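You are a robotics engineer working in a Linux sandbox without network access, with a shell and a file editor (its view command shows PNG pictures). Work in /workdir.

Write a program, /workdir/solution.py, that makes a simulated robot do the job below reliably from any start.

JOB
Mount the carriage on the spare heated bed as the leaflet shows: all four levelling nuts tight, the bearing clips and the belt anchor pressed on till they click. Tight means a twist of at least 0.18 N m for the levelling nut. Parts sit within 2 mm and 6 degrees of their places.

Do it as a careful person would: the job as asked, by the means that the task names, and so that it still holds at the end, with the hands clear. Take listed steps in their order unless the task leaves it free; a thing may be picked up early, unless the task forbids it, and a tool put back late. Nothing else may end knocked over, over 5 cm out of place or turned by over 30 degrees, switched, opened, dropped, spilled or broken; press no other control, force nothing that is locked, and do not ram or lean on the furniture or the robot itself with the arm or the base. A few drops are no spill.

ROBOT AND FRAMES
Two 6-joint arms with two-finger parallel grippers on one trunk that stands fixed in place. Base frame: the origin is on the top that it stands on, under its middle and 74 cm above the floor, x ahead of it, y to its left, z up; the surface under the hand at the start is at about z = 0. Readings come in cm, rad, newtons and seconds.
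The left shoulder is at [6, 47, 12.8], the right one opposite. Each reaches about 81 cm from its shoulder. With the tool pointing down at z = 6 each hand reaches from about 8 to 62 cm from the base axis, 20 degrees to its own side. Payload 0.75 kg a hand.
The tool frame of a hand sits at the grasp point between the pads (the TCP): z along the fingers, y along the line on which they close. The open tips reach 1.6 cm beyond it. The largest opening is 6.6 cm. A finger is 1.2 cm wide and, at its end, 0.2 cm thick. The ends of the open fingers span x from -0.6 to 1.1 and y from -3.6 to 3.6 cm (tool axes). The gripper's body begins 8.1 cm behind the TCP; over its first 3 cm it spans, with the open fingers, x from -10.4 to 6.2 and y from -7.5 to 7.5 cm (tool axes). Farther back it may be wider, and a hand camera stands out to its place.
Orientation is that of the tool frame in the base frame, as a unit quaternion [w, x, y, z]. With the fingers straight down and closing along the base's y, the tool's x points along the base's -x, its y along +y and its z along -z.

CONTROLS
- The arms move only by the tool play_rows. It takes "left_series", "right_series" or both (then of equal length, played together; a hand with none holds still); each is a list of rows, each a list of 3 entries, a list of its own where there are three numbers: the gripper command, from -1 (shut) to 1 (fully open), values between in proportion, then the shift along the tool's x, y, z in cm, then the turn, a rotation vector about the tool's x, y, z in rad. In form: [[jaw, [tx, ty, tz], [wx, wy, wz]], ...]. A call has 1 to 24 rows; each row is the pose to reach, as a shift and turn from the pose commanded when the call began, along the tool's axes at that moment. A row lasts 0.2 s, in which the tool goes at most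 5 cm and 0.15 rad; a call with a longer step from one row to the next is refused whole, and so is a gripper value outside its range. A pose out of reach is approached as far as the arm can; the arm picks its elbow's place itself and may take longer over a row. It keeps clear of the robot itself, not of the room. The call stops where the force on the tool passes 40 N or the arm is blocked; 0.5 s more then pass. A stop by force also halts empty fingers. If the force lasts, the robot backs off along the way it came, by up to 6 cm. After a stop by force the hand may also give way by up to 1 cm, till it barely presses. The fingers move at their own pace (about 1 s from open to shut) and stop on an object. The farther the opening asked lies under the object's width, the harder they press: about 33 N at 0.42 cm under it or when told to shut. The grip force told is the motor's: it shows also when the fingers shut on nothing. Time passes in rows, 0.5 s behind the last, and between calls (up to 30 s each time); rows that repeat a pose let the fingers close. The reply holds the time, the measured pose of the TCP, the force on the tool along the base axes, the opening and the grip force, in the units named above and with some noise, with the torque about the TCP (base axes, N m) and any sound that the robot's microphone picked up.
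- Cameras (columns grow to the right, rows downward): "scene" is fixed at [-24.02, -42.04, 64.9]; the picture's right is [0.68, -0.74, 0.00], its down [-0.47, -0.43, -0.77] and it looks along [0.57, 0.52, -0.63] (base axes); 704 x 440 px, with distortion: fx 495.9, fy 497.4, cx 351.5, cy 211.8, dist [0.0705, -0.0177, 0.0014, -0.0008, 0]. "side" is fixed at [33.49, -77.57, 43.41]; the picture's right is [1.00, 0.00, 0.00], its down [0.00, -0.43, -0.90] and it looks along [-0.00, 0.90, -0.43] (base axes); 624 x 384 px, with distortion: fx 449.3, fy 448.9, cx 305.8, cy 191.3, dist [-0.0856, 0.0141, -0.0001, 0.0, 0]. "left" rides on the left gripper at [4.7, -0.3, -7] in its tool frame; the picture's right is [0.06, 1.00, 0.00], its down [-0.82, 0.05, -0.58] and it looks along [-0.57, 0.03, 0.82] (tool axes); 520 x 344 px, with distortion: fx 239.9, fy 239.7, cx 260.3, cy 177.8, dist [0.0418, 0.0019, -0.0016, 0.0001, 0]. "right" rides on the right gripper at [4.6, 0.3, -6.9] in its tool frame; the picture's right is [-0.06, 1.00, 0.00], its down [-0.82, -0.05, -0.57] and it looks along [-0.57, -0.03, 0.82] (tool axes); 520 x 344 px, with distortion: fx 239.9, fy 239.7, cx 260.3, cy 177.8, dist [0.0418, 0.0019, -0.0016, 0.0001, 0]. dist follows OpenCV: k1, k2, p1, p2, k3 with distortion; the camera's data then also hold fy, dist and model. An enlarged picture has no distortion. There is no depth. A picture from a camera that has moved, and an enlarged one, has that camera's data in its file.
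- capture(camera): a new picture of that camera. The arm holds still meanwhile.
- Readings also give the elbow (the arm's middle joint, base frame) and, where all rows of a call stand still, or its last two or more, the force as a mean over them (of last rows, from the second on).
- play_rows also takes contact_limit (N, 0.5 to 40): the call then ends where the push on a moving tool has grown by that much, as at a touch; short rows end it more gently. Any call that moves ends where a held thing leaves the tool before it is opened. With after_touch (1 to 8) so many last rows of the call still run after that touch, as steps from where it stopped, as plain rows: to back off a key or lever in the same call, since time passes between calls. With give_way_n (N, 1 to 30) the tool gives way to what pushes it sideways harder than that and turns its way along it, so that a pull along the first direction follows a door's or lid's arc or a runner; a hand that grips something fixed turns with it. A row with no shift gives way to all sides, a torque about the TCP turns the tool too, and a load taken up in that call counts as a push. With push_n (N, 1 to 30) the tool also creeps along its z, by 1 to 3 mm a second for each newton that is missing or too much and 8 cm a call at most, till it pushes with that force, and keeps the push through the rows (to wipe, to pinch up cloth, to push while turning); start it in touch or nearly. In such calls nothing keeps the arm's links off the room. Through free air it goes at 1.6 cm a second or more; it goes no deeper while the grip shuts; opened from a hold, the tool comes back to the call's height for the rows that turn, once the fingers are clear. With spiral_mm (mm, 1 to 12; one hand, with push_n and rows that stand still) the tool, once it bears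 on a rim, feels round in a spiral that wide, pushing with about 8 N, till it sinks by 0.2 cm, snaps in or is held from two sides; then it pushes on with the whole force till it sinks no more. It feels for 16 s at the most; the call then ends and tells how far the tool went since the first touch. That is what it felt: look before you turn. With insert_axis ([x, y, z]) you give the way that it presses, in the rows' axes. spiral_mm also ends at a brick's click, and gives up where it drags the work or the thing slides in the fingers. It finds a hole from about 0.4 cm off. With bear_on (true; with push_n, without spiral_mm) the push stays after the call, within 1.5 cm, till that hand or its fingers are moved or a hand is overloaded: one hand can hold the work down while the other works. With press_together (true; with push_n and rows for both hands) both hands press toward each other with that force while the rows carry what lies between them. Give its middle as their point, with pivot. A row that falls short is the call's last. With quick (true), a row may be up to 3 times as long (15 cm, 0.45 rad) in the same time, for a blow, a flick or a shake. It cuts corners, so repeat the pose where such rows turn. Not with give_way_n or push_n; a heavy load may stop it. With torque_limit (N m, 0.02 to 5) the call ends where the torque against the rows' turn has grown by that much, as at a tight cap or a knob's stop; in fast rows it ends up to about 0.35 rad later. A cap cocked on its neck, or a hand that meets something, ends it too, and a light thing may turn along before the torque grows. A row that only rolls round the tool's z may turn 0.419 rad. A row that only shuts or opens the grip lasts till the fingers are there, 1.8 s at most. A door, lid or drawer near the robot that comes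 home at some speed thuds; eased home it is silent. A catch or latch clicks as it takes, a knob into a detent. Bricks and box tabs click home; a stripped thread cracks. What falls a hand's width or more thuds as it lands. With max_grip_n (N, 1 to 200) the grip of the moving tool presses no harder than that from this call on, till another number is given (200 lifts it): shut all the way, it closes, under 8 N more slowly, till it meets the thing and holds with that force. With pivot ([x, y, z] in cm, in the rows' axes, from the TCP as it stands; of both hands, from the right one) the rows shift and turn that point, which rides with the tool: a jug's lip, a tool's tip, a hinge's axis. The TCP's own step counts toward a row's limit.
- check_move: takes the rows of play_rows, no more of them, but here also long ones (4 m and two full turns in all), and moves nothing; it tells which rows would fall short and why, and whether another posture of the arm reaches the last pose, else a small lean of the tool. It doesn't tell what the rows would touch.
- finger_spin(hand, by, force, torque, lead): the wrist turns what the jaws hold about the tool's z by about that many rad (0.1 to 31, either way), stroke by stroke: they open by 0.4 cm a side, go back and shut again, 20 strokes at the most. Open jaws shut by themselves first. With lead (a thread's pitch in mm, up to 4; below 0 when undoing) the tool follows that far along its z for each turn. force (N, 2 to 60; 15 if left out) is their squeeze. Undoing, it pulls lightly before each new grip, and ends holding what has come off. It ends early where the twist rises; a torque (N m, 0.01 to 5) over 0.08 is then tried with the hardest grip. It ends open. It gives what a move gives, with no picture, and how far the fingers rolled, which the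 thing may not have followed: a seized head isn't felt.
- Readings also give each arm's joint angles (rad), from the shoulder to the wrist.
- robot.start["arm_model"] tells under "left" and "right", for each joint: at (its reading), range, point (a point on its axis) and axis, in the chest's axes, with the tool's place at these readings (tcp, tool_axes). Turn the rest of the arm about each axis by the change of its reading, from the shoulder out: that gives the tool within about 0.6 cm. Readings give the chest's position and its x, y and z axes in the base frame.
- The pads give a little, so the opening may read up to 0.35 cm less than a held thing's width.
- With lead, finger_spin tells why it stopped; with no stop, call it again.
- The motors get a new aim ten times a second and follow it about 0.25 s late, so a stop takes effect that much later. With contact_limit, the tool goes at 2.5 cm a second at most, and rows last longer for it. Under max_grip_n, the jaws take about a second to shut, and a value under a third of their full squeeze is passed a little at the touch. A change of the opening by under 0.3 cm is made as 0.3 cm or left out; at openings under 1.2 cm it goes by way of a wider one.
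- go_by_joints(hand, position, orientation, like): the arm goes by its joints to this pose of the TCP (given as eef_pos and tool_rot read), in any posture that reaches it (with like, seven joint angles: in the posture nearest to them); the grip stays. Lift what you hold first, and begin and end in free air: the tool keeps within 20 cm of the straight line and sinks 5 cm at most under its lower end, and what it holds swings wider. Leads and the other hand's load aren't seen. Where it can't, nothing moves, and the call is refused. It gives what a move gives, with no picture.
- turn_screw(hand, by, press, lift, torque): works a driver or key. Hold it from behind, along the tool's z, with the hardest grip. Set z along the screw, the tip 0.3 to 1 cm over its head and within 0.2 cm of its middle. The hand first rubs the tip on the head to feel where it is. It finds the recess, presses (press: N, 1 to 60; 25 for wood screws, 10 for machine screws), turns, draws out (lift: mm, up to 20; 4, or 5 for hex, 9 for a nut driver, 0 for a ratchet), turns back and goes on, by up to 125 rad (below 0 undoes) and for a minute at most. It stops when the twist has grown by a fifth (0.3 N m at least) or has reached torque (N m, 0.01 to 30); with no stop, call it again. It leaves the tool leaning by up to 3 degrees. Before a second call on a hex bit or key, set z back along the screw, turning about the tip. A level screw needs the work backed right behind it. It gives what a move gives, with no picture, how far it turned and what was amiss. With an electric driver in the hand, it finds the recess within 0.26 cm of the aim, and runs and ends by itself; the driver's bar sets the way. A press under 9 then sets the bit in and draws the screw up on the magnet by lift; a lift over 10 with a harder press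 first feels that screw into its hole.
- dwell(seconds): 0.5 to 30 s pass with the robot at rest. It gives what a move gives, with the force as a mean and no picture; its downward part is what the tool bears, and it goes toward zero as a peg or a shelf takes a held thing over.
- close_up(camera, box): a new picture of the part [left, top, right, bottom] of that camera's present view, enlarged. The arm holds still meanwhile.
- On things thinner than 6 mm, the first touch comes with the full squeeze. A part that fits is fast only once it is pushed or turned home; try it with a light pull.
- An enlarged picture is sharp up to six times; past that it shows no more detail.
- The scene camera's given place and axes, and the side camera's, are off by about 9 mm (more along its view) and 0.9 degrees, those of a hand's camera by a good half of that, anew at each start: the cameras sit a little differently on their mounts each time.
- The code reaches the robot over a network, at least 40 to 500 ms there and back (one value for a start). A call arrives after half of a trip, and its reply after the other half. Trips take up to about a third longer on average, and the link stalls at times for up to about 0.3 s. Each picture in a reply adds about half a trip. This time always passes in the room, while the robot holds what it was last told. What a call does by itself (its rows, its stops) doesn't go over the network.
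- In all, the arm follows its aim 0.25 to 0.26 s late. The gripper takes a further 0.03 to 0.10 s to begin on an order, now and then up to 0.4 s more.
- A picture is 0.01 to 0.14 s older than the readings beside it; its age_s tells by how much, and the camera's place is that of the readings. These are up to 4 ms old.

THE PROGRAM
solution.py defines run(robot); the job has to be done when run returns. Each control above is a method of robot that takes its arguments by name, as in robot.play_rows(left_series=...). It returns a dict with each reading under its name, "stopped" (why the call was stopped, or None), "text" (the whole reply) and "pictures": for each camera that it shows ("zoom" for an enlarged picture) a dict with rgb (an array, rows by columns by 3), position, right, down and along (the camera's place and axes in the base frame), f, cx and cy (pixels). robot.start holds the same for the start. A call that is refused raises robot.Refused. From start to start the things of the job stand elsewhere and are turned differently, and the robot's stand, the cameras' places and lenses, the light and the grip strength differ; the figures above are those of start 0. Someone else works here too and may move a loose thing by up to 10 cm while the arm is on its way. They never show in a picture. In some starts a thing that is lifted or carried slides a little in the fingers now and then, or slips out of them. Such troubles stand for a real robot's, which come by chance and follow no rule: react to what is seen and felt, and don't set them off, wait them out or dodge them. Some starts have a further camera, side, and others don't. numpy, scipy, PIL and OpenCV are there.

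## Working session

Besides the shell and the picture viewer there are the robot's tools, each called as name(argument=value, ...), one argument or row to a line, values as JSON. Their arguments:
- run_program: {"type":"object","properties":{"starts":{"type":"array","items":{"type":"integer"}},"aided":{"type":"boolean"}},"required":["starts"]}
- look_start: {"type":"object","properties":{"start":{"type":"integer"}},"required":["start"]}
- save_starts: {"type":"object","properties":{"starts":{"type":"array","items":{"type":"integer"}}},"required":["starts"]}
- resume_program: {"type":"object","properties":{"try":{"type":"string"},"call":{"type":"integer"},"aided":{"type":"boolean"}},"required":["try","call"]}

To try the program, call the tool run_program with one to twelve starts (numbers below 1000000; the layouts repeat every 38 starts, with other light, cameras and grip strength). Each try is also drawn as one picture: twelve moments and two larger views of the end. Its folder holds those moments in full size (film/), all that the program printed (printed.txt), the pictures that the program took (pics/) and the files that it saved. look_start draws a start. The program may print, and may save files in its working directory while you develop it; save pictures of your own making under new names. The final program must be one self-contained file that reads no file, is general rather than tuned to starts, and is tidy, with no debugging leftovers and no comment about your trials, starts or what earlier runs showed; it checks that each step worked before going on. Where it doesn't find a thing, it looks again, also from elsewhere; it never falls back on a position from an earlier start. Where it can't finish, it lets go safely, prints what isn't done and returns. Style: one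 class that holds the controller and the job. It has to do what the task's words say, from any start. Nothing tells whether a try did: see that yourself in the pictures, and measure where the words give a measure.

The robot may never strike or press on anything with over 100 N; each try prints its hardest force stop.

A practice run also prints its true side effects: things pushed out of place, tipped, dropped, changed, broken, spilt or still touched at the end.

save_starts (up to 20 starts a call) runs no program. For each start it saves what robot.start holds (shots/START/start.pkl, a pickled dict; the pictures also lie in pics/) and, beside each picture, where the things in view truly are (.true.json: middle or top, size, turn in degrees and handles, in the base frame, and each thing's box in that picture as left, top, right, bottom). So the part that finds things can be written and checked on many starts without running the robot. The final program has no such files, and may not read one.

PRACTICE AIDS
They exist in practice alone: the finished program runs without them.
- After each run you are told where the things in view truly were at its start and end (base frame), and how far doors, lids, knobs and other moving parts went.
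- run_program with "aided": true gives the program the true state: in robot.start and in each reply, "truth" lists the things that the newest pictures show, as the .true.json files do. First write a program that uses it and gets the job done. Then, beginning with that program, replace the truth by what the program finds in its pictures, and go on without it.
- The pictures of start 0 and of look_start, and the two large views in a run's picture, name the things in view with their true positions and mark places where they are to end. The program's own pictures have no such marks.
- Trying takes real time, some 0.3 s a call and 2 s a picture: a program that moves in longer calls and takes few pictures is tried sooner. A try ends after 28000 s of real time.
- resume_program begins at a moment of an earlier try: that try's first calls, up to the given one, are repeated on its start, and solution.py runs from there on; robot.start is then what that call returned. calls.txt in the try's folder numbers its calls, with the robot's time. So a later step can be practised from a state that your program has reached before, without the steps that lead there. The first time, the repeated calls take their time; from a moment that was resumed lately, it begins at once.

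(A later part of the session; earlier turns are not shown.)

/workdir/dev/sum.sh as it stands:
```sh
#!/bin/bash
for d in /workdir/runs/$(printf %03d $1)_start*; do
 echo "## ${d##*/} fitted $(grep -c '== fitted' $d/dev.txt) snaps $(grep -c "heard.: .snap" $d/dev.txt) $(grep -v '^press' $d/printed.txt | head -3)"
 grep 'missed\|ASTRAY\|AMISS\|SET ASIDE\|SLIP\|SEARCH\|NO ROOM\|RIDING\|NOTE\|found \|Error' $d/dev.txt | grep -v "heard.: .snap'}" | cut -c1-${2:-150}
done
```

```bash
cd /workdir && ls src dev | head -60 && wc -l src/*.py && dev/sum.sh 49 130 | grep -v "row 2" | head -120
```

```text
dev:
__pycache__
att.py
base.py
bcases.pkl
beds.pkl
beds2.pkl
beds2.py
c2.py
cache_surveys.py
cal1.pkl
cal1.py
cal2.py
cal3.py
calp.pkl
ce.py
col.py
cover.py
dims.py
drift.py
e1.py
e2.py
e3.py
e_fix.py
ed.py
exp
fb2.py
fing.py
fing2.py
fing3.py
fitbed.py
fitgeo.py
fr1.py
fs.py
g.py
gc.pkl
gd.py
ge.py
geo.py
gv.py
gw.py
harness.py
hts.py
job.py
job_base.py
job_old.py
job_red.py
kin.py
kin0.py
kp.py
nutp.py
off.py
p1.py
p2.py
p3.py
p4.py
plan.py
plot.py
rf.py
sh1.py
   173 src/a_geometry.py
   172 src/b_shapes.py
   406 src/c_vision.py
   467 src/d_control.py
    85 src/e_find.py
   322 src/f_handle.py
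   272 src/g_place.py
  1897 total
## 049_start211 fitted 18 snaps 5 
[1038 1979s] SEARCH bearing
## 049_start221 fitted 17 snaps 4 Not done: no anchor could be picked up. Still to be mounted: anchor.
[548 1002s] RIDING [ 0.02 -0.07  0.62]
[581 1050s] RIDING [0.04 0.06 0.64]
[596 1073s] RIDING [ 0.   -0.04  0.73]
[604 1086s] RIDING [ 0.1  -0.15  0.62]
[1876 3419s] NOTE play_rows {'heard': 'pop'}
[1934 3533s] NOTE play_rows {'stopped': 'stopped in row 8 (left hand): the held thing left the tool; the commanded pose is now the
[1935 3534s] SLIP the anchor has slipped out of the left hand
[1946 3556s] found anchor [17.58 14.37  0.13] [2.48 1.88 2.18]
[1950 3562s] found anchor [17.58 14.36  0.15] [2.48 1.88 2.18]
[1952 3565s] found anchor [17.58 14.29  0.15] [2.48 1.88 2.18]
[1987 3636s] found anchor [17.98  2.43  0.15] [2.48 1.88 2.18]
[1992 3650s] found anchor [18.01  2.39  0.17] [2.48 1.88 2.18]
[1994 3653s] found anchor [17.99  2.4   0.17] [2.48 1.88 2.18]
[2006 3680s] SEARCH anchor
[2047 3780s] found anchor [17.97  2.45  0.19] [2.48 1.88 2.18]
[2052 3794s] found anchor [18.03  2.43  0.24] [2.48 1.88 2.18]
[2054 3796s] found anchor [17.99  2.43  0.17] [2.48 1.88 2.18]
[2061 3817s] found anchor [18.07  2.15  0.21] [2.48 1.88 2.18]
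[2061 3817s] SEARCH anchor
[2107 3934s] found anchor [17.97  2.44  0.15] [2.48 1.88 2.18]
[2112 3948s] found anchor [18.01  2.39  0.18] [2.48 1.88 2.18]
[2114 3950s] found anchor [17.97  2.41  0.17] [2.48 1.88 2.18]
[2121 3971s] found anchor [18.09  2.11  0.28] [2.48 1.88 2.18]
[2121 3971s] SEARCH anchor
    raise RuntimeError(f"no {kind} could be picked up")
RuntimeError: no anchor could be picked up
## 049_start222 fitted 18 snaps 5 
[553 957s] ASTRAY [-0.66  0.25  0.11] 0.7631861018426831
## 049_start223 fitted 18 snaps 5 
## 049_start224 fitted 18 snaps 5 
[742 1335s] SEARCH nut
[1396 2479s] SEARCH clip
[1428 2555s] SEARCH clip
[1455 2620s] SEARCH clip
## 049_start225 fitted 18 snaps 5 
## 049_start226 fitted 18 snaps 5 
## 049_start227 fitted 18 snaps 5 
## 049_start228 fitted 18 snaps 5 
## 049_start229 fitted 18 snaps 5 
[611 972s] SEARCH nut
[783 1270s] SEARCH nut
[1100 1799s] AMISS bearing
[1108 1812s] SET ASIDE bearing
[1153 1869s] SEARCH bearing
[1429 2301s] SEARCH clip
## 049_start230 fitted 18 snaps 5 
## 049_start231 fitted 18 snaps 5 
```

```bash
cd /workdir && grep -n -i "anchor" runs/049_start221/dev.txt | cut -c1-200 | head -80; ls runs/049_start221 runs/049_start221/film
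```

```text
919:[1898 3466s] picked anchor [27.03 -7.61  0.01] [0.3  0.   2.42] 2.4 right (0, 270) [0. 0. 0.] [ 0.03 -0.03 -0.21]
927:[1931 3527s] picked anchor [18.06 -0.08  0.06] [0.08 0.   2.48] 2.4 left (0, 90) [0. 0. 0.] [ 0.08  0.23 -0.02]
929:[1935 3534s] SLIP the anchor has slipped out of the left hand
930:[1946 3556s] found anchor [17.58 14.37  0.13] [2.48 1.88 2.18]
931:[1950 3562s] found anchor [17.58 14.36  0.15] [2.48 1.88 2.18]
932:[1952 3565s] found anchor [17.58 14.29  0.15] [2.48 1.88 2.18]
937:[1961 3580s] picked anchor [17.58 14.29  0.15] [0.53 0.   2.8 ] 2.37 left (-10, 270) [0. 0. 0.] [-0.08 -0.05  0.11]
940:[1987 3636s] found anchor [17.98  2.43  0.15] [2.48 1.88 2.18]
941:[1992 3650s] found anchor [18.01  2.39  0.17] [2.48 1.88 2.18]
942:[1994 3653s] found anchor [17.99  2.4   0.17] [2.48 1.88 2.18]
943:[2006 3680s] SEARCH anchor
944:[2047 3780s] found anchor [17.97  2.45  0.19] [2.48 1.88 2.18]
945:[2052 3794s] found anchor [18.03  2.43  0.24] [2.48 1.88 2.18]
946:[2054 3796s] found anchor [17.99  2.43  0.17] [2.48 1.88 2.18]
947:[2061 3817s] found anchor [18.07  2.15  0.21] [2.48 1.88 2.18]
948:[2061 3817s] SEARCH anchor
949:[2107 3934s] found anchor [17.97  2.44  0.15] [2.48 1.88 2.18]
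950:[2112 3948s] found anchor [18.01  2.39  0.18] [2.48 1.88 2.18]
951:[2114 3950s] found anchor [17.97  2.41  0.17] [2.48 1.88 2.18]
952:[2121 3971s] found anchor [18.09  2.11  0.28] [2.48 1.88 2.18]
953:[2121 3971s] SEARCH anchor
963:RuntimeError: no anchor could be picked up
runs/049_start221:
calls.txt
dev.txt
film
film.png
log.pkl
pics
printed.txt
solution.py

runs/049_start221/film:
00_0s.png
01_92s.png
02_204s.png
03_396s.png
04_758s.png
05_1036s.png
06_1419s.png
07_1937s.png
08_2644s.png
09_3087s.png
10_3603s.png
11_4076s.png
```

```bash
cd /workdir && sed -n 880,965p runs/049_start221/dev.txt | cut -c1-260
```

```text
[1846 3376s]   feel 0.62 0.00 [38.52 13.47] [-2.3, 2.1, 2.8]
[1847 3377s]   feel 0.62 0.25 [38.52 13.47] [-3.9, 4.4, 4.5]
[1848 3378s]   feel 0.61 0.49 [38.53 13.46] [-1.6, 2.5, 10.6]
[1848 3378s] stop 0.79 [0.   0.06] [-0.1   0.16 -0.79]
[1851 3382s] held 0.81
[1851 3382s] gauge 0.75/160 [ 0.02  0.03  0.05 -0.11  0.28 -0.19] [-0.06  0.02  2.12] [-1.61  0.35]
[1852 3382s] held 0.69
[1852 3382s] gauge 0.67/109 [-0.01  0.03  0.05 -0.11  0.28 -0.19] [-0.07 -0.01  2.11] [-1.3  -0.02]
[1852 3382s]   trim [ 0.04  0.08 -0.14]
[1853 3385s]   trim [ 0.06  0.01 -0.09]
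[1854 3387s]   trim [ 0.06  0.01 -0.09]
[1855 3388s]   trim [ 0.02 -0.07  0.25]
[1856 3390s]   trim [-0.03 -0.05  0.13]
[1857 3392s]   trim [-0.01 -0.05  0.13]
[1859 3395s]   feel 0.48 0.00 [38.55 13.63] [-2.8, 2.0, 0.2]
[1860 3396s]   feel 0.38 0.15 [38.56 13.62] [0.7, -0.8, 2.6]
[1861 3397s]   feel 0.34 0.36 [38.55 13.62] [-2.3, 2.5, 6.0]
[1861 3397s] stop 0.52 [0.   0.06] [-0.09 -0.01 -0.52]
[1864 3400s] held 0.72
[1864 3400s] gauge 0.75/153 [ 0.07  0.03  0.01 -0.02  0.17 -0.28] [-0.06 -0.02  2.11] [-1.34  0.05]
[1865 3400s] held 0.69
[1865 3400s] gauge 0.67/108 [ 0.04  0.04  0.   -0.02  0.17 -0.28] [-0.07  0.    2.11] [-1.3  -0.06]
[1865 3400s]   trim [ 0.13 -0.07  0.2 ]
[1866 3404s]   trim [ 0.13 -0.07  0.19]
[1867 3405s]   trim [ 0.02 -0.04 -0.29]
[1869 3408s]   feel 0.65 0.06 [38.66 13.62] [-0.9, 0.4, 1.7]
[1870 3410s]   feel 0.24 0.00 [38.59 13.65] [-0.5, 0.7, 1.0]
[1871 3411s]   feel -0.01 0.01 [38.57 13.66] [-1.3, 1.4, 2.1]
[1871 3411s] stop 0.17 [0.   0.02] [-0.07 -0.02 -0.18]
[1872 3413s] press 10 [38.57 13.67  3.42] [6.4, -7.6, 11.3] 0
[1873 3415s] press 16 [38.59 13.66  3.41] [5.9, -6.6, 13.7] 0
[1874 3416s] press 22 [38.6  13.67  3.38] [8.6, -10.3, 21.3] 0
[1875 3418s] NOTE play_rows {'heard': 'snap'}
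[1875 3418s] press 27 [38.59 13.66  3.36] [12.1, -13.9, 20.3] 1
[1876 3419s] NOTE play_rows {'heard': 'pop'}
[1879 3424s] == fitted clip
[1892 3458s]   trim [-0.11 -0.01  0.08]
[1894 3461s]   feel 0.16 0.13 [27.11 -7.54] [-0.3, -0.4, 2.2]
[1895 3462s]   feel -0.28 0.00 [27.01 -7.72] [-2.9, -5.5, 0.3]
[1898 3466s] picked anchor [27.03 -7.61  0.01] [0.3  0.   2.42] 2.4 right (0, 270) [0. 0. 0.] [ 0.03 -0.03 -0.21]
[1906 3482s]   feel 0.38 0.10 [17.89  0.23] [-1.7, -4.4, 2.9]
[1907 3483s]   feel 0.38 0.35 [17.89  0.24] [-2.1, -6.0, 6.0]
[1921 3512s]   trim [ 0.08 -0.21  0.27]
[1922 3514s]   trim [-0.01  0.01  0.32]
[1924 3517s]   feel 0.23 0.12 [18.07 -0.08] [0.0, -1.4, 1.2]
[1925 3518s]   feel 0.19 0.23 [18.08 -0.08] [-0.6, 1.0, 1.1]
[1926 3519s]   feel -0.22 0.00 [18.02  0.17] [-1.7, 7.1, -0.1]
[1931 3527s] picked anchor [18.06 -0.08  0.06] [0.08 0.   2.48] 2.4 left (0, 90) [0. 0. 0.] [ 0.08  0.23 -0.02]
[1934 3533s] NOTE play_rows {'stopped': 'stopped in row 8 (left hand): the held thing left the tool; the commanded pose is now the measured one'}
[1935 3534s] SLIP the anchor has slipped out of the left hand
[1946 3556s] found anchor [17.58 14.37  0.13] [2.48 1.88 2.18]
[1950 3562s] found anchor [17.58 14.36  0.15] [2.48 1.88 2.18]
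[1952 3565s] found anchor [17.58 14.29  0.15] [2.48 1.88 2.18]
[1954 3569s]   trim [-0.12 -0.18  0.12]
[1955 3571s]   trim [-0.06 -0.    0.22]
[1957 3574s]   feel 0.21 0.06 [17.6  14.22] [-1.4, 3.3, 1.0]
[1958 3575s]   feel 0.05 0.05 [17.55 14.26] [0.9, 2.7, 1.2]
[1961 3580s] picked anchor [17.58 14.29  0.15] [0.53 0.   2.8 ] 2.37 left (-10, 270) [0. 0. 0.] [-0.08 -0.05  0.11]
[1969 3594s]   feel 0.41 0.07 [18.05  2.04] [-2.6, 5.9, 3.6]
[1970 3596s]   feel 0.41 0.32 [18.05  2.02] [-0.8, 5.5, 5.8]
[1987 3636s] found anchor [17.98  2.43  0.15] [2.48 1.88 2.18]
[1992 3650s] found anchor [18.01  2.39  0.17] [2.48 1.88 2.18]
[1994 3653s] found anchor [17.99  2.4   0.17] [2.48 1.88 2.18]
[2006 3680s] SEARCH anchor
[2047 3780s] found anchor [17.97  2.45  0.19] [2.48 1.88 2.18]
[2052 3794s] found anchor [18.03  2.43  0.24] [2.48 1.88 2.18]
[2054 3796s] found anchor [17.99  2.43  0.17] [2.48 1.88 2.18]
[2061 3817s] found anchor [18.07  2.15  0.21] [2.48 1.88 2.18]
[2061 3817s] SEARCH anchor
[2107 3934s] found anchor [17.97  2.44  0.15] [2.48 1.88 2.18]
[2112 3948s] found anchor [18.01  2.39  0.18] [2.48 1.88 2.18]
[2114 3950s] found anchor [17.97  2.41  0.17] [2.48 1.88 2.18]
[2121 3971s] found anchor [18.09  2.11  0.28] [2.48 1.88 2.18]
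[2121 3971s] SEARCH anchor
[2160 4066s] Traceback (most recent call last):
  File "solution.py", line 1892, in work
    self.mount_part(kind, seat)
    ~~~~~~~~~~~~~~~^^^^^^^^^^^^
  File "solution.py", line 1846, in mount_part
    if self.fit_part(self.fetch(kind, seat), seat):
                     ~~~~~~~~~~^^^^^^^^^^^^
  File "solution.py", line 1581, in fetch
    raise RuntimeError(f"no {kind} could be picked up")
RuntimeError: no anchor could be picked up
```

View /workdir/runs/049_start221/film.png

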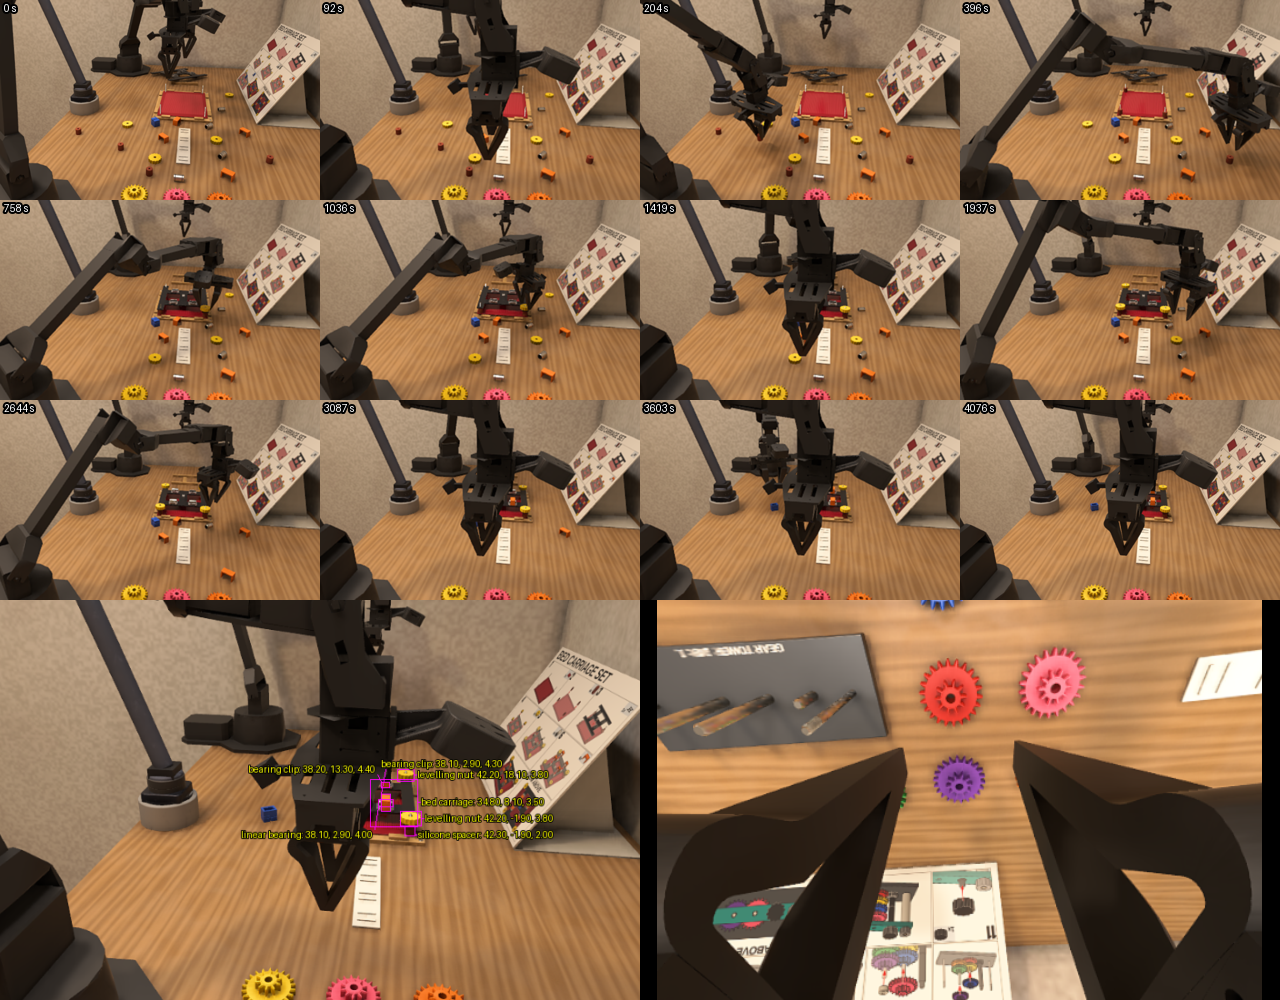

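```bash
cd /workdir && cat src/f_handle.py
```

```text
    # ---- choosing grips

    def blocks(self, besides=None):
        """What stands on the table, as frames with their half sides, corner radii and heights."""
        out = [(self.bed, (12.4, 9.9), 0, 0.3)] + [(self.bed @ shift(x, y), (0, 0), 0.9, STUD_HEIGHT) for x, y in STUDS]
        for frame, parts in ((np.eye(4), self.parts), (self.bed, self.mounted)):
            out += [(frame @ part.pose, *block) for part in parts if part is not besides for block in part.rest.blocks]
        return out

    @staticmethod
    def grips(name, rest, direct):
        """Ways to hold a part, each with the tool's pose in the part's frame.

        A direct grip is for fitting the part, or for righting it if it has tipped over. Any other just moves it.
        """
        kind, skews, grips = KINDS[name], SKEWS[:1], []
        spins, leans, height = range(0, 360, 15) if rest.round else kind.spins, kind.leans, kind.height
        if not direct:
            spins = spins if rest.round else (rest.side, (rest.side + 180) % 360) if rest.righted else (0, 90, 180, 270)
            skews = SKEWS[:1] if name == "nut" else SKEWS[:3] if rest.round else SKEWS
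            leans, height = LEANS, max(0.3, rest.size[2] - 1.15)
        elif rest.righted:
            skews, spins, leans, height = SKEWS[::3], (rest.side,), (RIGHTING_LEAN,), rest.size[2] / 2 - 0.5
        for (turned, tipped), lean, spin in product(skews, leans, spins):
            tips = shift(z=height + 0.5 * abs(np.sin(lean * DEG)) + abs(tipped) / 60) @ turn(Z, spin * DEG)
            skew = tips @ turn(Z, turned * DEG) @ turn(X, tipped * DEG) @ inv(tips)
            cost = abs(lean) / 10 + (spin not in kind.spins) * (not rest.round) + abs(turned) / 4 + abs(tipped) / 4
            grips.append(Record(tool=skew @ tips @ turn(Y, lean * DEG) @ DOWN @ shift(-kind.pad, 0, -TIP[2]), skew=skew,
                                width=rest.size[0 if spin % 180 == 90 else 1], style=(lean, 0 if rest.round else spin),
                                height=height, deeper=0.15 if direct else height - 0.1, cost=cost))
        return grips

    def seat_grips(self, hand, kind, seat):
        """The fitting grips with which a hand can bring a part to a seat."""
        grips, costs = self.grips(kind, CARRIAGE if kind == "carriage" else RESTS[kind][0], True), {}
        for grip in grips:
            if grip.style not in costs:
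                place = self.best_turn(hand, kind, inv(grip.tool), self.bed @ seat)
                steady = place is not None and self.solve(hand, place @ grip.tool)[2] > STEADY_ELBOW
                costs[grip.style] = self.effort(hand, place @ grip.tool) if steady else np.inf
            grip.cost += costs[grip.style]
        return [grip for grip in grips if np.isfinite(grip.cost)]

    def reaches(self, hand, tool, opening, blocks=()):
        """Whether a hand can come down to a pose with room to spare."""
        above = shift(z=4) @ tool
        return (self.solve(hand, tool) is not None and self.solve(hand, above) is not None
                and self.clearance(tool, opening, blocks) > 0.2 and self.clearance(above, opening) > 0.2)

    def effort(self, hand, tool):
        """Prefers a wrist near the middle of its range and an arm that isn't stretched."""
        joints = self.solve(hand, tool)
        if joints is None:
            return np.inf
        return 0.2 * abs(joints[5]) + 0.5 * abs(joints[3]) + 5 * max(0, STEADY_ELBOW + 0.15 - joints[2])

    def failures_at(self, part):
        return [failure for failure in self.failures if length(failure.place - part.pose[:2, 3]) < 2.5]

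    def best_grip(self, hand, part, grips, blocks=None):
        """Of some grips, the one that is easiest where the part lies, or None."""
        blocks = self.blocks(part) if blocks is None else blocks
        near = [block for block in blocks if length(block[0][:2, 3] - part.pose[:2, 3]) < 14 + max(block[1])]
        best, failed = None, [(failure.hand, failure.style) for failure in self.failures_at(part)]
        for grip in grips:
            tool, opening = part.pose @ grip.tool, grip.width + JAW_GAP
            if (best is None or grip.cost < best.cost) and self.reaches(hand, tool, opening, near):
                cost = grip.cost + self.effort(hand, tool) + 2 * max(0, 0.7 - self.clearance(tool, opening, near))
                cost += 2 * len(failed) + 3 * failed.count((hand, grip.style))
                if best is None or cost < best.cost:
                    best = Record(**{**vars(grip), "cost": cost})
        return best

    def best_turn(self, hand, kind, offset, place):
        """Of the equal ways to set a held part at a place, an easy one in which the camera faces the work, or None."""
        def cost(way):
            tool = way @ inv(offset)
            return self.effort(hand, tool) + 0.07 * tool[:2, 0] @ (self.bed[:2, 3] - place[:2, 3])

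        ways = [place @ turn(Z, angle) for angle in KINDS[kind].turns]
        ways = [way for way in ways if self.reaches(hand, way @ shift(z=max(0, KINDS[kind].entry - 2)) @ inv(offset), 4)
                and np.isfinite(cost(way))]
        return min(ways, key=cost, default=None)

    # ---- picking up

    def set_jaws(self, hand, opening):
        arm = self.arms[hand]
        arm.opening = opening
        self.send(hand, [arm.command] * 2)

    def refit(self, view, part):
        """Fits a loose part closely in a picture. Tells whether it is there."""
        if part.kind == "carriage":
            fit = track_shape(view, part.rest.body, part.pose, (1, 1, 0.4, 0.08, 0.08, 0.1), (14, 10, 6, 4, 3, 2))
            found = fit.score > KINDS[part.kind].score and fit.count > 70
            part.pose = fit.pose if found else part.pose
            return found
        if part.kind == "bearing":
            starts = [Record(rest=rest, pose=find_bearing(view, part.pose, rest.round)) for rest in RESTS["bearing"]]
        else:
            starts = [guess for border in patches(view, part.kind)
                      for guess in guesses(view, border, part.kind, part.pose[2, 3])
                      if length(guess.pose[:2, 3] - part.pose[:2, 3]) < 2] + [Record(rest=part.rest, pose=part.pose)]
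        spread = (0.5, 0.5, 0.07, 0.004, 0.004, 0.3)
        fits = [(track_part(view, part.kind, start.rest.body, start.pose, spread, (10, 6, 3, 2)), start.rest)
                for start in starts if start.pose is not None]
        fit, rest = max(fits, key=lambda found: found[0].count * found[0].score, default=(None, None))
        if fit is None or fit.score < KINDS[part.kind].score + 0.05 * bool(rest.righted) or fit.count < 20:
            return False
        angle = 0 if rest.round else heading(fit.pose)
        if rest is part.rest and not rest.round and np.cos(angle - heading(part.pose)) < 0:
            angle += np.pi
        part.rest, part.pose = rest, shift(*fit.pose[:3, 3]) @ turn(Z, angle)
        return True

    def pick(self, hand, part, grips):
        """Takes a loose part with one of some grips, looking at it twice on the way. Tells whether it is held."""
        def find_again():
            if self.refit(self.look(hand, part.pose[:3, 3], 1 if rest is CARRIAGE else 2.5), part):
                self.say('found', part.kind, part.pose[:3, 3], part.rest.size) if part.rest.righted or rest.righted else 0
                return part.rest is rest
            self.look_for(hand, part)
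            return False

        arm, rest, grip = self.arms[hand], part.rest, self.best_grip(hand, part, grips)
        arm.opening = min(FULL_OPENING, grip.width + JAW_GAP)
        self.travel(hand, shift(z=4) @ part.pose @ grip.tool)
        grip = find_again() and self.best_grip(hand, part, grips)
        if not grip:
            return False
        tool = part.pose @ grip.tool
        arm.opening = min(FULL_OPENING, grip.width + JAW_GAP)
        if length(untwist(inv(self.tool(hand)) @ tool)[3:]) > 0.5:
            self.swing(hand, self.raised(hand, shift(z=4) @ tool, 0))
        self.line(hand, shift(z=rest.size[2] - grip.height + 0.7) @ tool)
        return (find_again() and self.reaches(hand, part.pose @ grip.tool, arm.opening)
                and self.grasp(hand, part, grip, self.blocks(part)))

    def grasp(self, hand, part, grip, blocks=()):
        """Comes down on a part among some blocks, shuts the jaws and lifts. Tells whether the hand holds it."""
        arm, tips = self.arms[hand], part.pose @ grip.tool @ shift(*TIP)
        if not self.hover(hand, part.pose @ grip.tool, 0.8):
            return False
        self.trim(hand, shift(*TIP), tips, 0.12, 0.03)
        self.level_tips(hand, tips[2, 3] - grip.deeper, tips[2, 3] + 0.22)
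        astray = apply(self.tool(hand), TIP) - tips[:3, 3]
        if (length(astray[:2]) > 0.55 or not -grip.deeper - 0.15 < astray[2] < 0.37
                or self.clearance(self.tool(hand), arm.opening, blocks) < 0):
            self.say('ASTRAY', astray, self.clearance(self.tool(hand), arm.opening, blocks))
            self.lift(hand, 4, blocks)
            return False
        offset = inv(self.tool(hand)) @ part.pose @ grip.skew
        if part.kind != "spacer":
            # A hard part is touched lightly first, so that it doesn't jump.
            self.set_jaws(hand, grip.width - 0.15)
        self.set_jaws(hand, 0)
        if abs(self.width(hand) - grip.width) > 0.45:
            self.say('missed', self.width(hand), grip.width)
            self.let_go(hand, blocks)
            return False
        self.forget(part)
        offset = shift(y=-offset[1, 3]) @ offset
        squash = inv(offset) @ np.diag([1, SPACER_SQUASH if part.kind == "spacer" else 1, 1, 1]) @ offset
        arm.held = Record(kind=part.kind, rest=part.rest, body=shape(moved(squash, part.rest.solids)), offset=offset,
                          width=self.width(hand), grip=grip, origin=part.pose)
        self.say('picked', part.kind, part.pose[:3, 3], offset[:3, 3], self.width(hand), hand, grip.style, untwist(grip.skew)[3:] * 57, astray)
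        self.lift(hand, 3, blocks)
        return True

    def lift(self, hand, height, blocks=()):
        """Lifts the hand, drawing it away from a block that it is close to."""
        tool, width = self.tool(hand), self.width(hand)
        x, y = max(product((0, -1, 1), repeat=2),
                   key=lambda way: min(self.clearance(shift(*way, 1) @ tool, width, blocks), 1.2) - 0.1 * length(way))
        self.line(hand, shift(x, y, height) @ tool, speed=2 * height)

    def let_go(self, hand, blocks=()):
        self.arms[hand].held = None
        self.set_jaws(hand, self.width(hand) + 1)
        self.lift(hand, 4, blocks)

    def free_spots(self):
        """Places on the bare table with room round them, those between the two arms first."""
        bare = cv2.erode(self.bare.astype(np.uint8), np.ones((5, 5)))
        spots = np.array([(x, y, 0) for x in range(12, 50, 2) for y in range(-24, 40, 2) if bare[x + 90, y + 90]])
        for frame, half, radius, _ in self.blocks():
            spots = spots[beside(apply(inv(frame), spots), half) > radius + 4]
        return spots[np.argsort(length(spots - (18, 0, 0)))]

    def best_spot(self, hand, offset, takers):
        """Where a hand can put down a part, if possible so that one of the takers' grips gets it from there."""
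        options, blocks = [], self.blocks()
        for spot, angle in product(self.free_spots()[:100], np.arange(0, 360, 30) * DEG):
            part = Record(pose=shift(*spot) @ turn(Z, angle))
            if self.reaches(hand, part.pose @ inv(offset), 4.5, blocks):
                grips = [self.best_grip(taker, part, grips) for taker, grips in takers.items()]
                cost = min((grip.cost for grip in grips if grip), default=50)
                options.append((cost + self.effort(hand, part.pose @ inv(offset)), part.pose))
            if sum(cost < 50 or not takers for cost, _ in options) > 15:
                break
        return min(options, key=lambda option: option[0], default=(0, self.arms[hand].held.origin))[1]

    def carry_level(self, hand, start, goal):
        """Takes the carriage to or from the bed, turning it only over the bed, where its corners have room."""
        offset, (x, y) = self.arms[hand].held.offset, self.bed[:2, 3]
        if self.tool("right")[1, 3] > -42:
            self.park("right")
        ends = []
        for end in (start, goal):
            stops = [end[:2, 3], (x, end[1, 3]), (x, y)] if abs(end[1, 3] - y) > 5 else [(x, y)]
            ends.append([shift(*stop, self.bed[2, 3] + 7.5) @ turn(Z, heading(end)) @ inv(offset) for stop in stops])
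        for tool in ends[0]:
            self.line(hand, tool)
        self.swing(hand, self.raised(hand, ends[1][-1], 0))
        for tool in ends[1][-2::-1]:
            self.line(hand, tool)
        self.line(hand, goal @ inv(offset), speed=6)

    def put_down(self, hand, takers):
        """Sets the held part down: the carriage on its stand, any other where one of the takers' grips can get it."""
        held = self.arms[hand].held
        for _ in range(4):
            if held.rest is CARRIAGE:
                place = held.origin
                self.carry_level(hand, self.tool(hand) @ held.offset, shift(z=2) @ place)
            else:
                place = self.best_spot(hand, held.offset, takers)
                self.travel(hand, shift(z=3) @ place @ inv(held.offset))
            if (self.hover(hand, place @ inv(held.offset), 0.7)
                    and self.feel_down(hand, held.offset, place[2, 3] - 0.2) < 0.95):
                break
            self.say('NO ROOM', place[:3, 3])
            self.bare[tuple(np.searchsorted(GRID, place[:2, 3]))] = False
        self.relax(hand)
        landed = self.tool(hand) @ held.offset
        self.parts.append(Record(kind=held.kind, rest=held.rest, range=0,
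                                 pose=shift(*landed[:2, 3], place[2, 3]) @ turn(Z, heading(landed))))
        self.let_go(hand)

    def fetch(self, kind, seat):
        """Gets a part into a hand that can bring it to a seat, by way of the table if need be. Gives that hand."""
        def direct(hand, rest):
            return self.grips(kind, rest, True) if rest.righted else fitting[hand]

        def moving(_, rest):
            return [] if rest is CARRIAGE else self.grips(kind, rest, False)

        def easiest(grips_of, failures):
            options = [(self.best_grip(hand, part, grips_of(hand, part.rest)), hand, part, grips_of)
                       for hand, part in product(SIDE, self.loose(kind)) if len(self.failures_at(part)) <= failures]
            return min((option for option in options if option[0]),
                       key=lambda option: option[0].cost + (option[1] == "left"), default=None)

        fitting = {hand: self.seat_grips(hand, kind, seat) for hand in SIDE}
        for _ in range(18):
            option = easiest(direct, 0) or easiest(moving, 2) or easiest(direct, 3)
            if option is None:
                self.say('SEARCH', kind)
                self.failures = []
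                if kind == "carriage":
                    self.find_carriage()
                else:
                    self.take_stock([view for hand in SIDE for view in self.survey(hand)])
                continue
            grip, hand, part, grips_of = option
            attempt = Record(place=part.pose[:2, 3], hand=hand, style=grip.style)
            if not self.pick(hand, part, grips_of(hand, part.rest)):
                self.failures.append(attempt)
                continue
            self.failures, held = [], self.arms[hand].held
            if grips_of is direct:
                if not held.rest.righted:
                    return hand
                held.offset, held.rest = held.offset @ held.rest.frame @ inv(held.rest.righted.frame), held.rest.righted
            self.put_down(hand, {taker: direct(taker, held.rest) for taker in SIDE})
        raise RuntimeError(f"no {kind} could be picked up")

    # ---- guiding a part home

    def see_held(self, hand, view):
        """Measures how the held part sits in the fingers, where it may have slid down, and hides it in the picture."""
        def merit(fit):
            change = untwist(inv(prior) @ fit.pose)
            return fit.score - 0.1 * length(change[:3]) - 1.7 * length(change[3:5])

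        held = self.arms[hand].held
        prior = view.tool @ held.offset
        starts = [(0, 0.03, (14, 8, 4, 2))] + [(slid, 0.01, (6, 3, 2)) for slid in (0, 0.25, 0.5, 0.8)]
        fit = max((track_part(view, held.kind, held.body, shift(z=-slid) @ prior,
                              (0.15, 0.15, 0.1, tip, tip, 0.05), reaches) for slid, tip, reaches in starts), key=merit)
        if fit.score > KINDS[held.kind].score:
            held.offset = inv(view.tool) @ fit.pose
        self.say('held %.2f' % fit.score)
        view.free = view.free & ~silhouette(view, view.tool @ held.offset, held.rest.hulls, 4)

    def work_shape(self, kind):
        """What guides a kind of part to its seat, before all else that is mounted so far, in the bed's frame."""
        guides, backdrop = list(SOLIDS["bed"]), list(SOLIDS["nest"])
        if kind in ("bearing", "clip", "anchor"):
            guides, backdrop = [], guides + backdrop
        for part in self.mounted:
            solids = [solid for solid in moved(part.pose, part.rest.solids) if solid[2] not in ("hole", "wood")]
            guiding = part.kind == "spacer" if kind == "carriage" else part.kind == "carriage"
            (guides if guiding else backdrop).extend(solids)
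        return shape(guides, backdrop)

    def gauge(self, hand, work, zooms=(1, 2.5)):
        """Sees the held part and the work in the same pictures. Gives the work's pose as this hand sees it."""
        held = self.arms[hand].held
        prior, spread = self.bed, np.array((0.3, 0.3, 0.2, 0.01, 0.01, 0.01))
        if held.kind == "spacer":
            spread = np.array((0.2, 0.2, 0.02, 0.002, 0.002, 0.006))
        for zoom in (1,) if held.rest is CARRIAGE else zooms:
            view = self.look(hand, (self.tool(hand) @ held.offset)[:3, 3], zoom)
            self.see_held(hand, view)
            fit = track_shape(view, self.work_shape(held.kind), prior, spread, (10, 6, 3, 2), work)
            self.say('gauge %.2f/%d' % (fit.score, fit.count), untwist(inv(self.bed) @ fit.pose) * [1, 1, 1, 57, 57, 57], held.offset[:3, 3], held.offset[2, :2] * 57)
            if fit.score > 0.5:
                work, prior, spread = fit.pose, fit.pose, spread / 10
        return work
```

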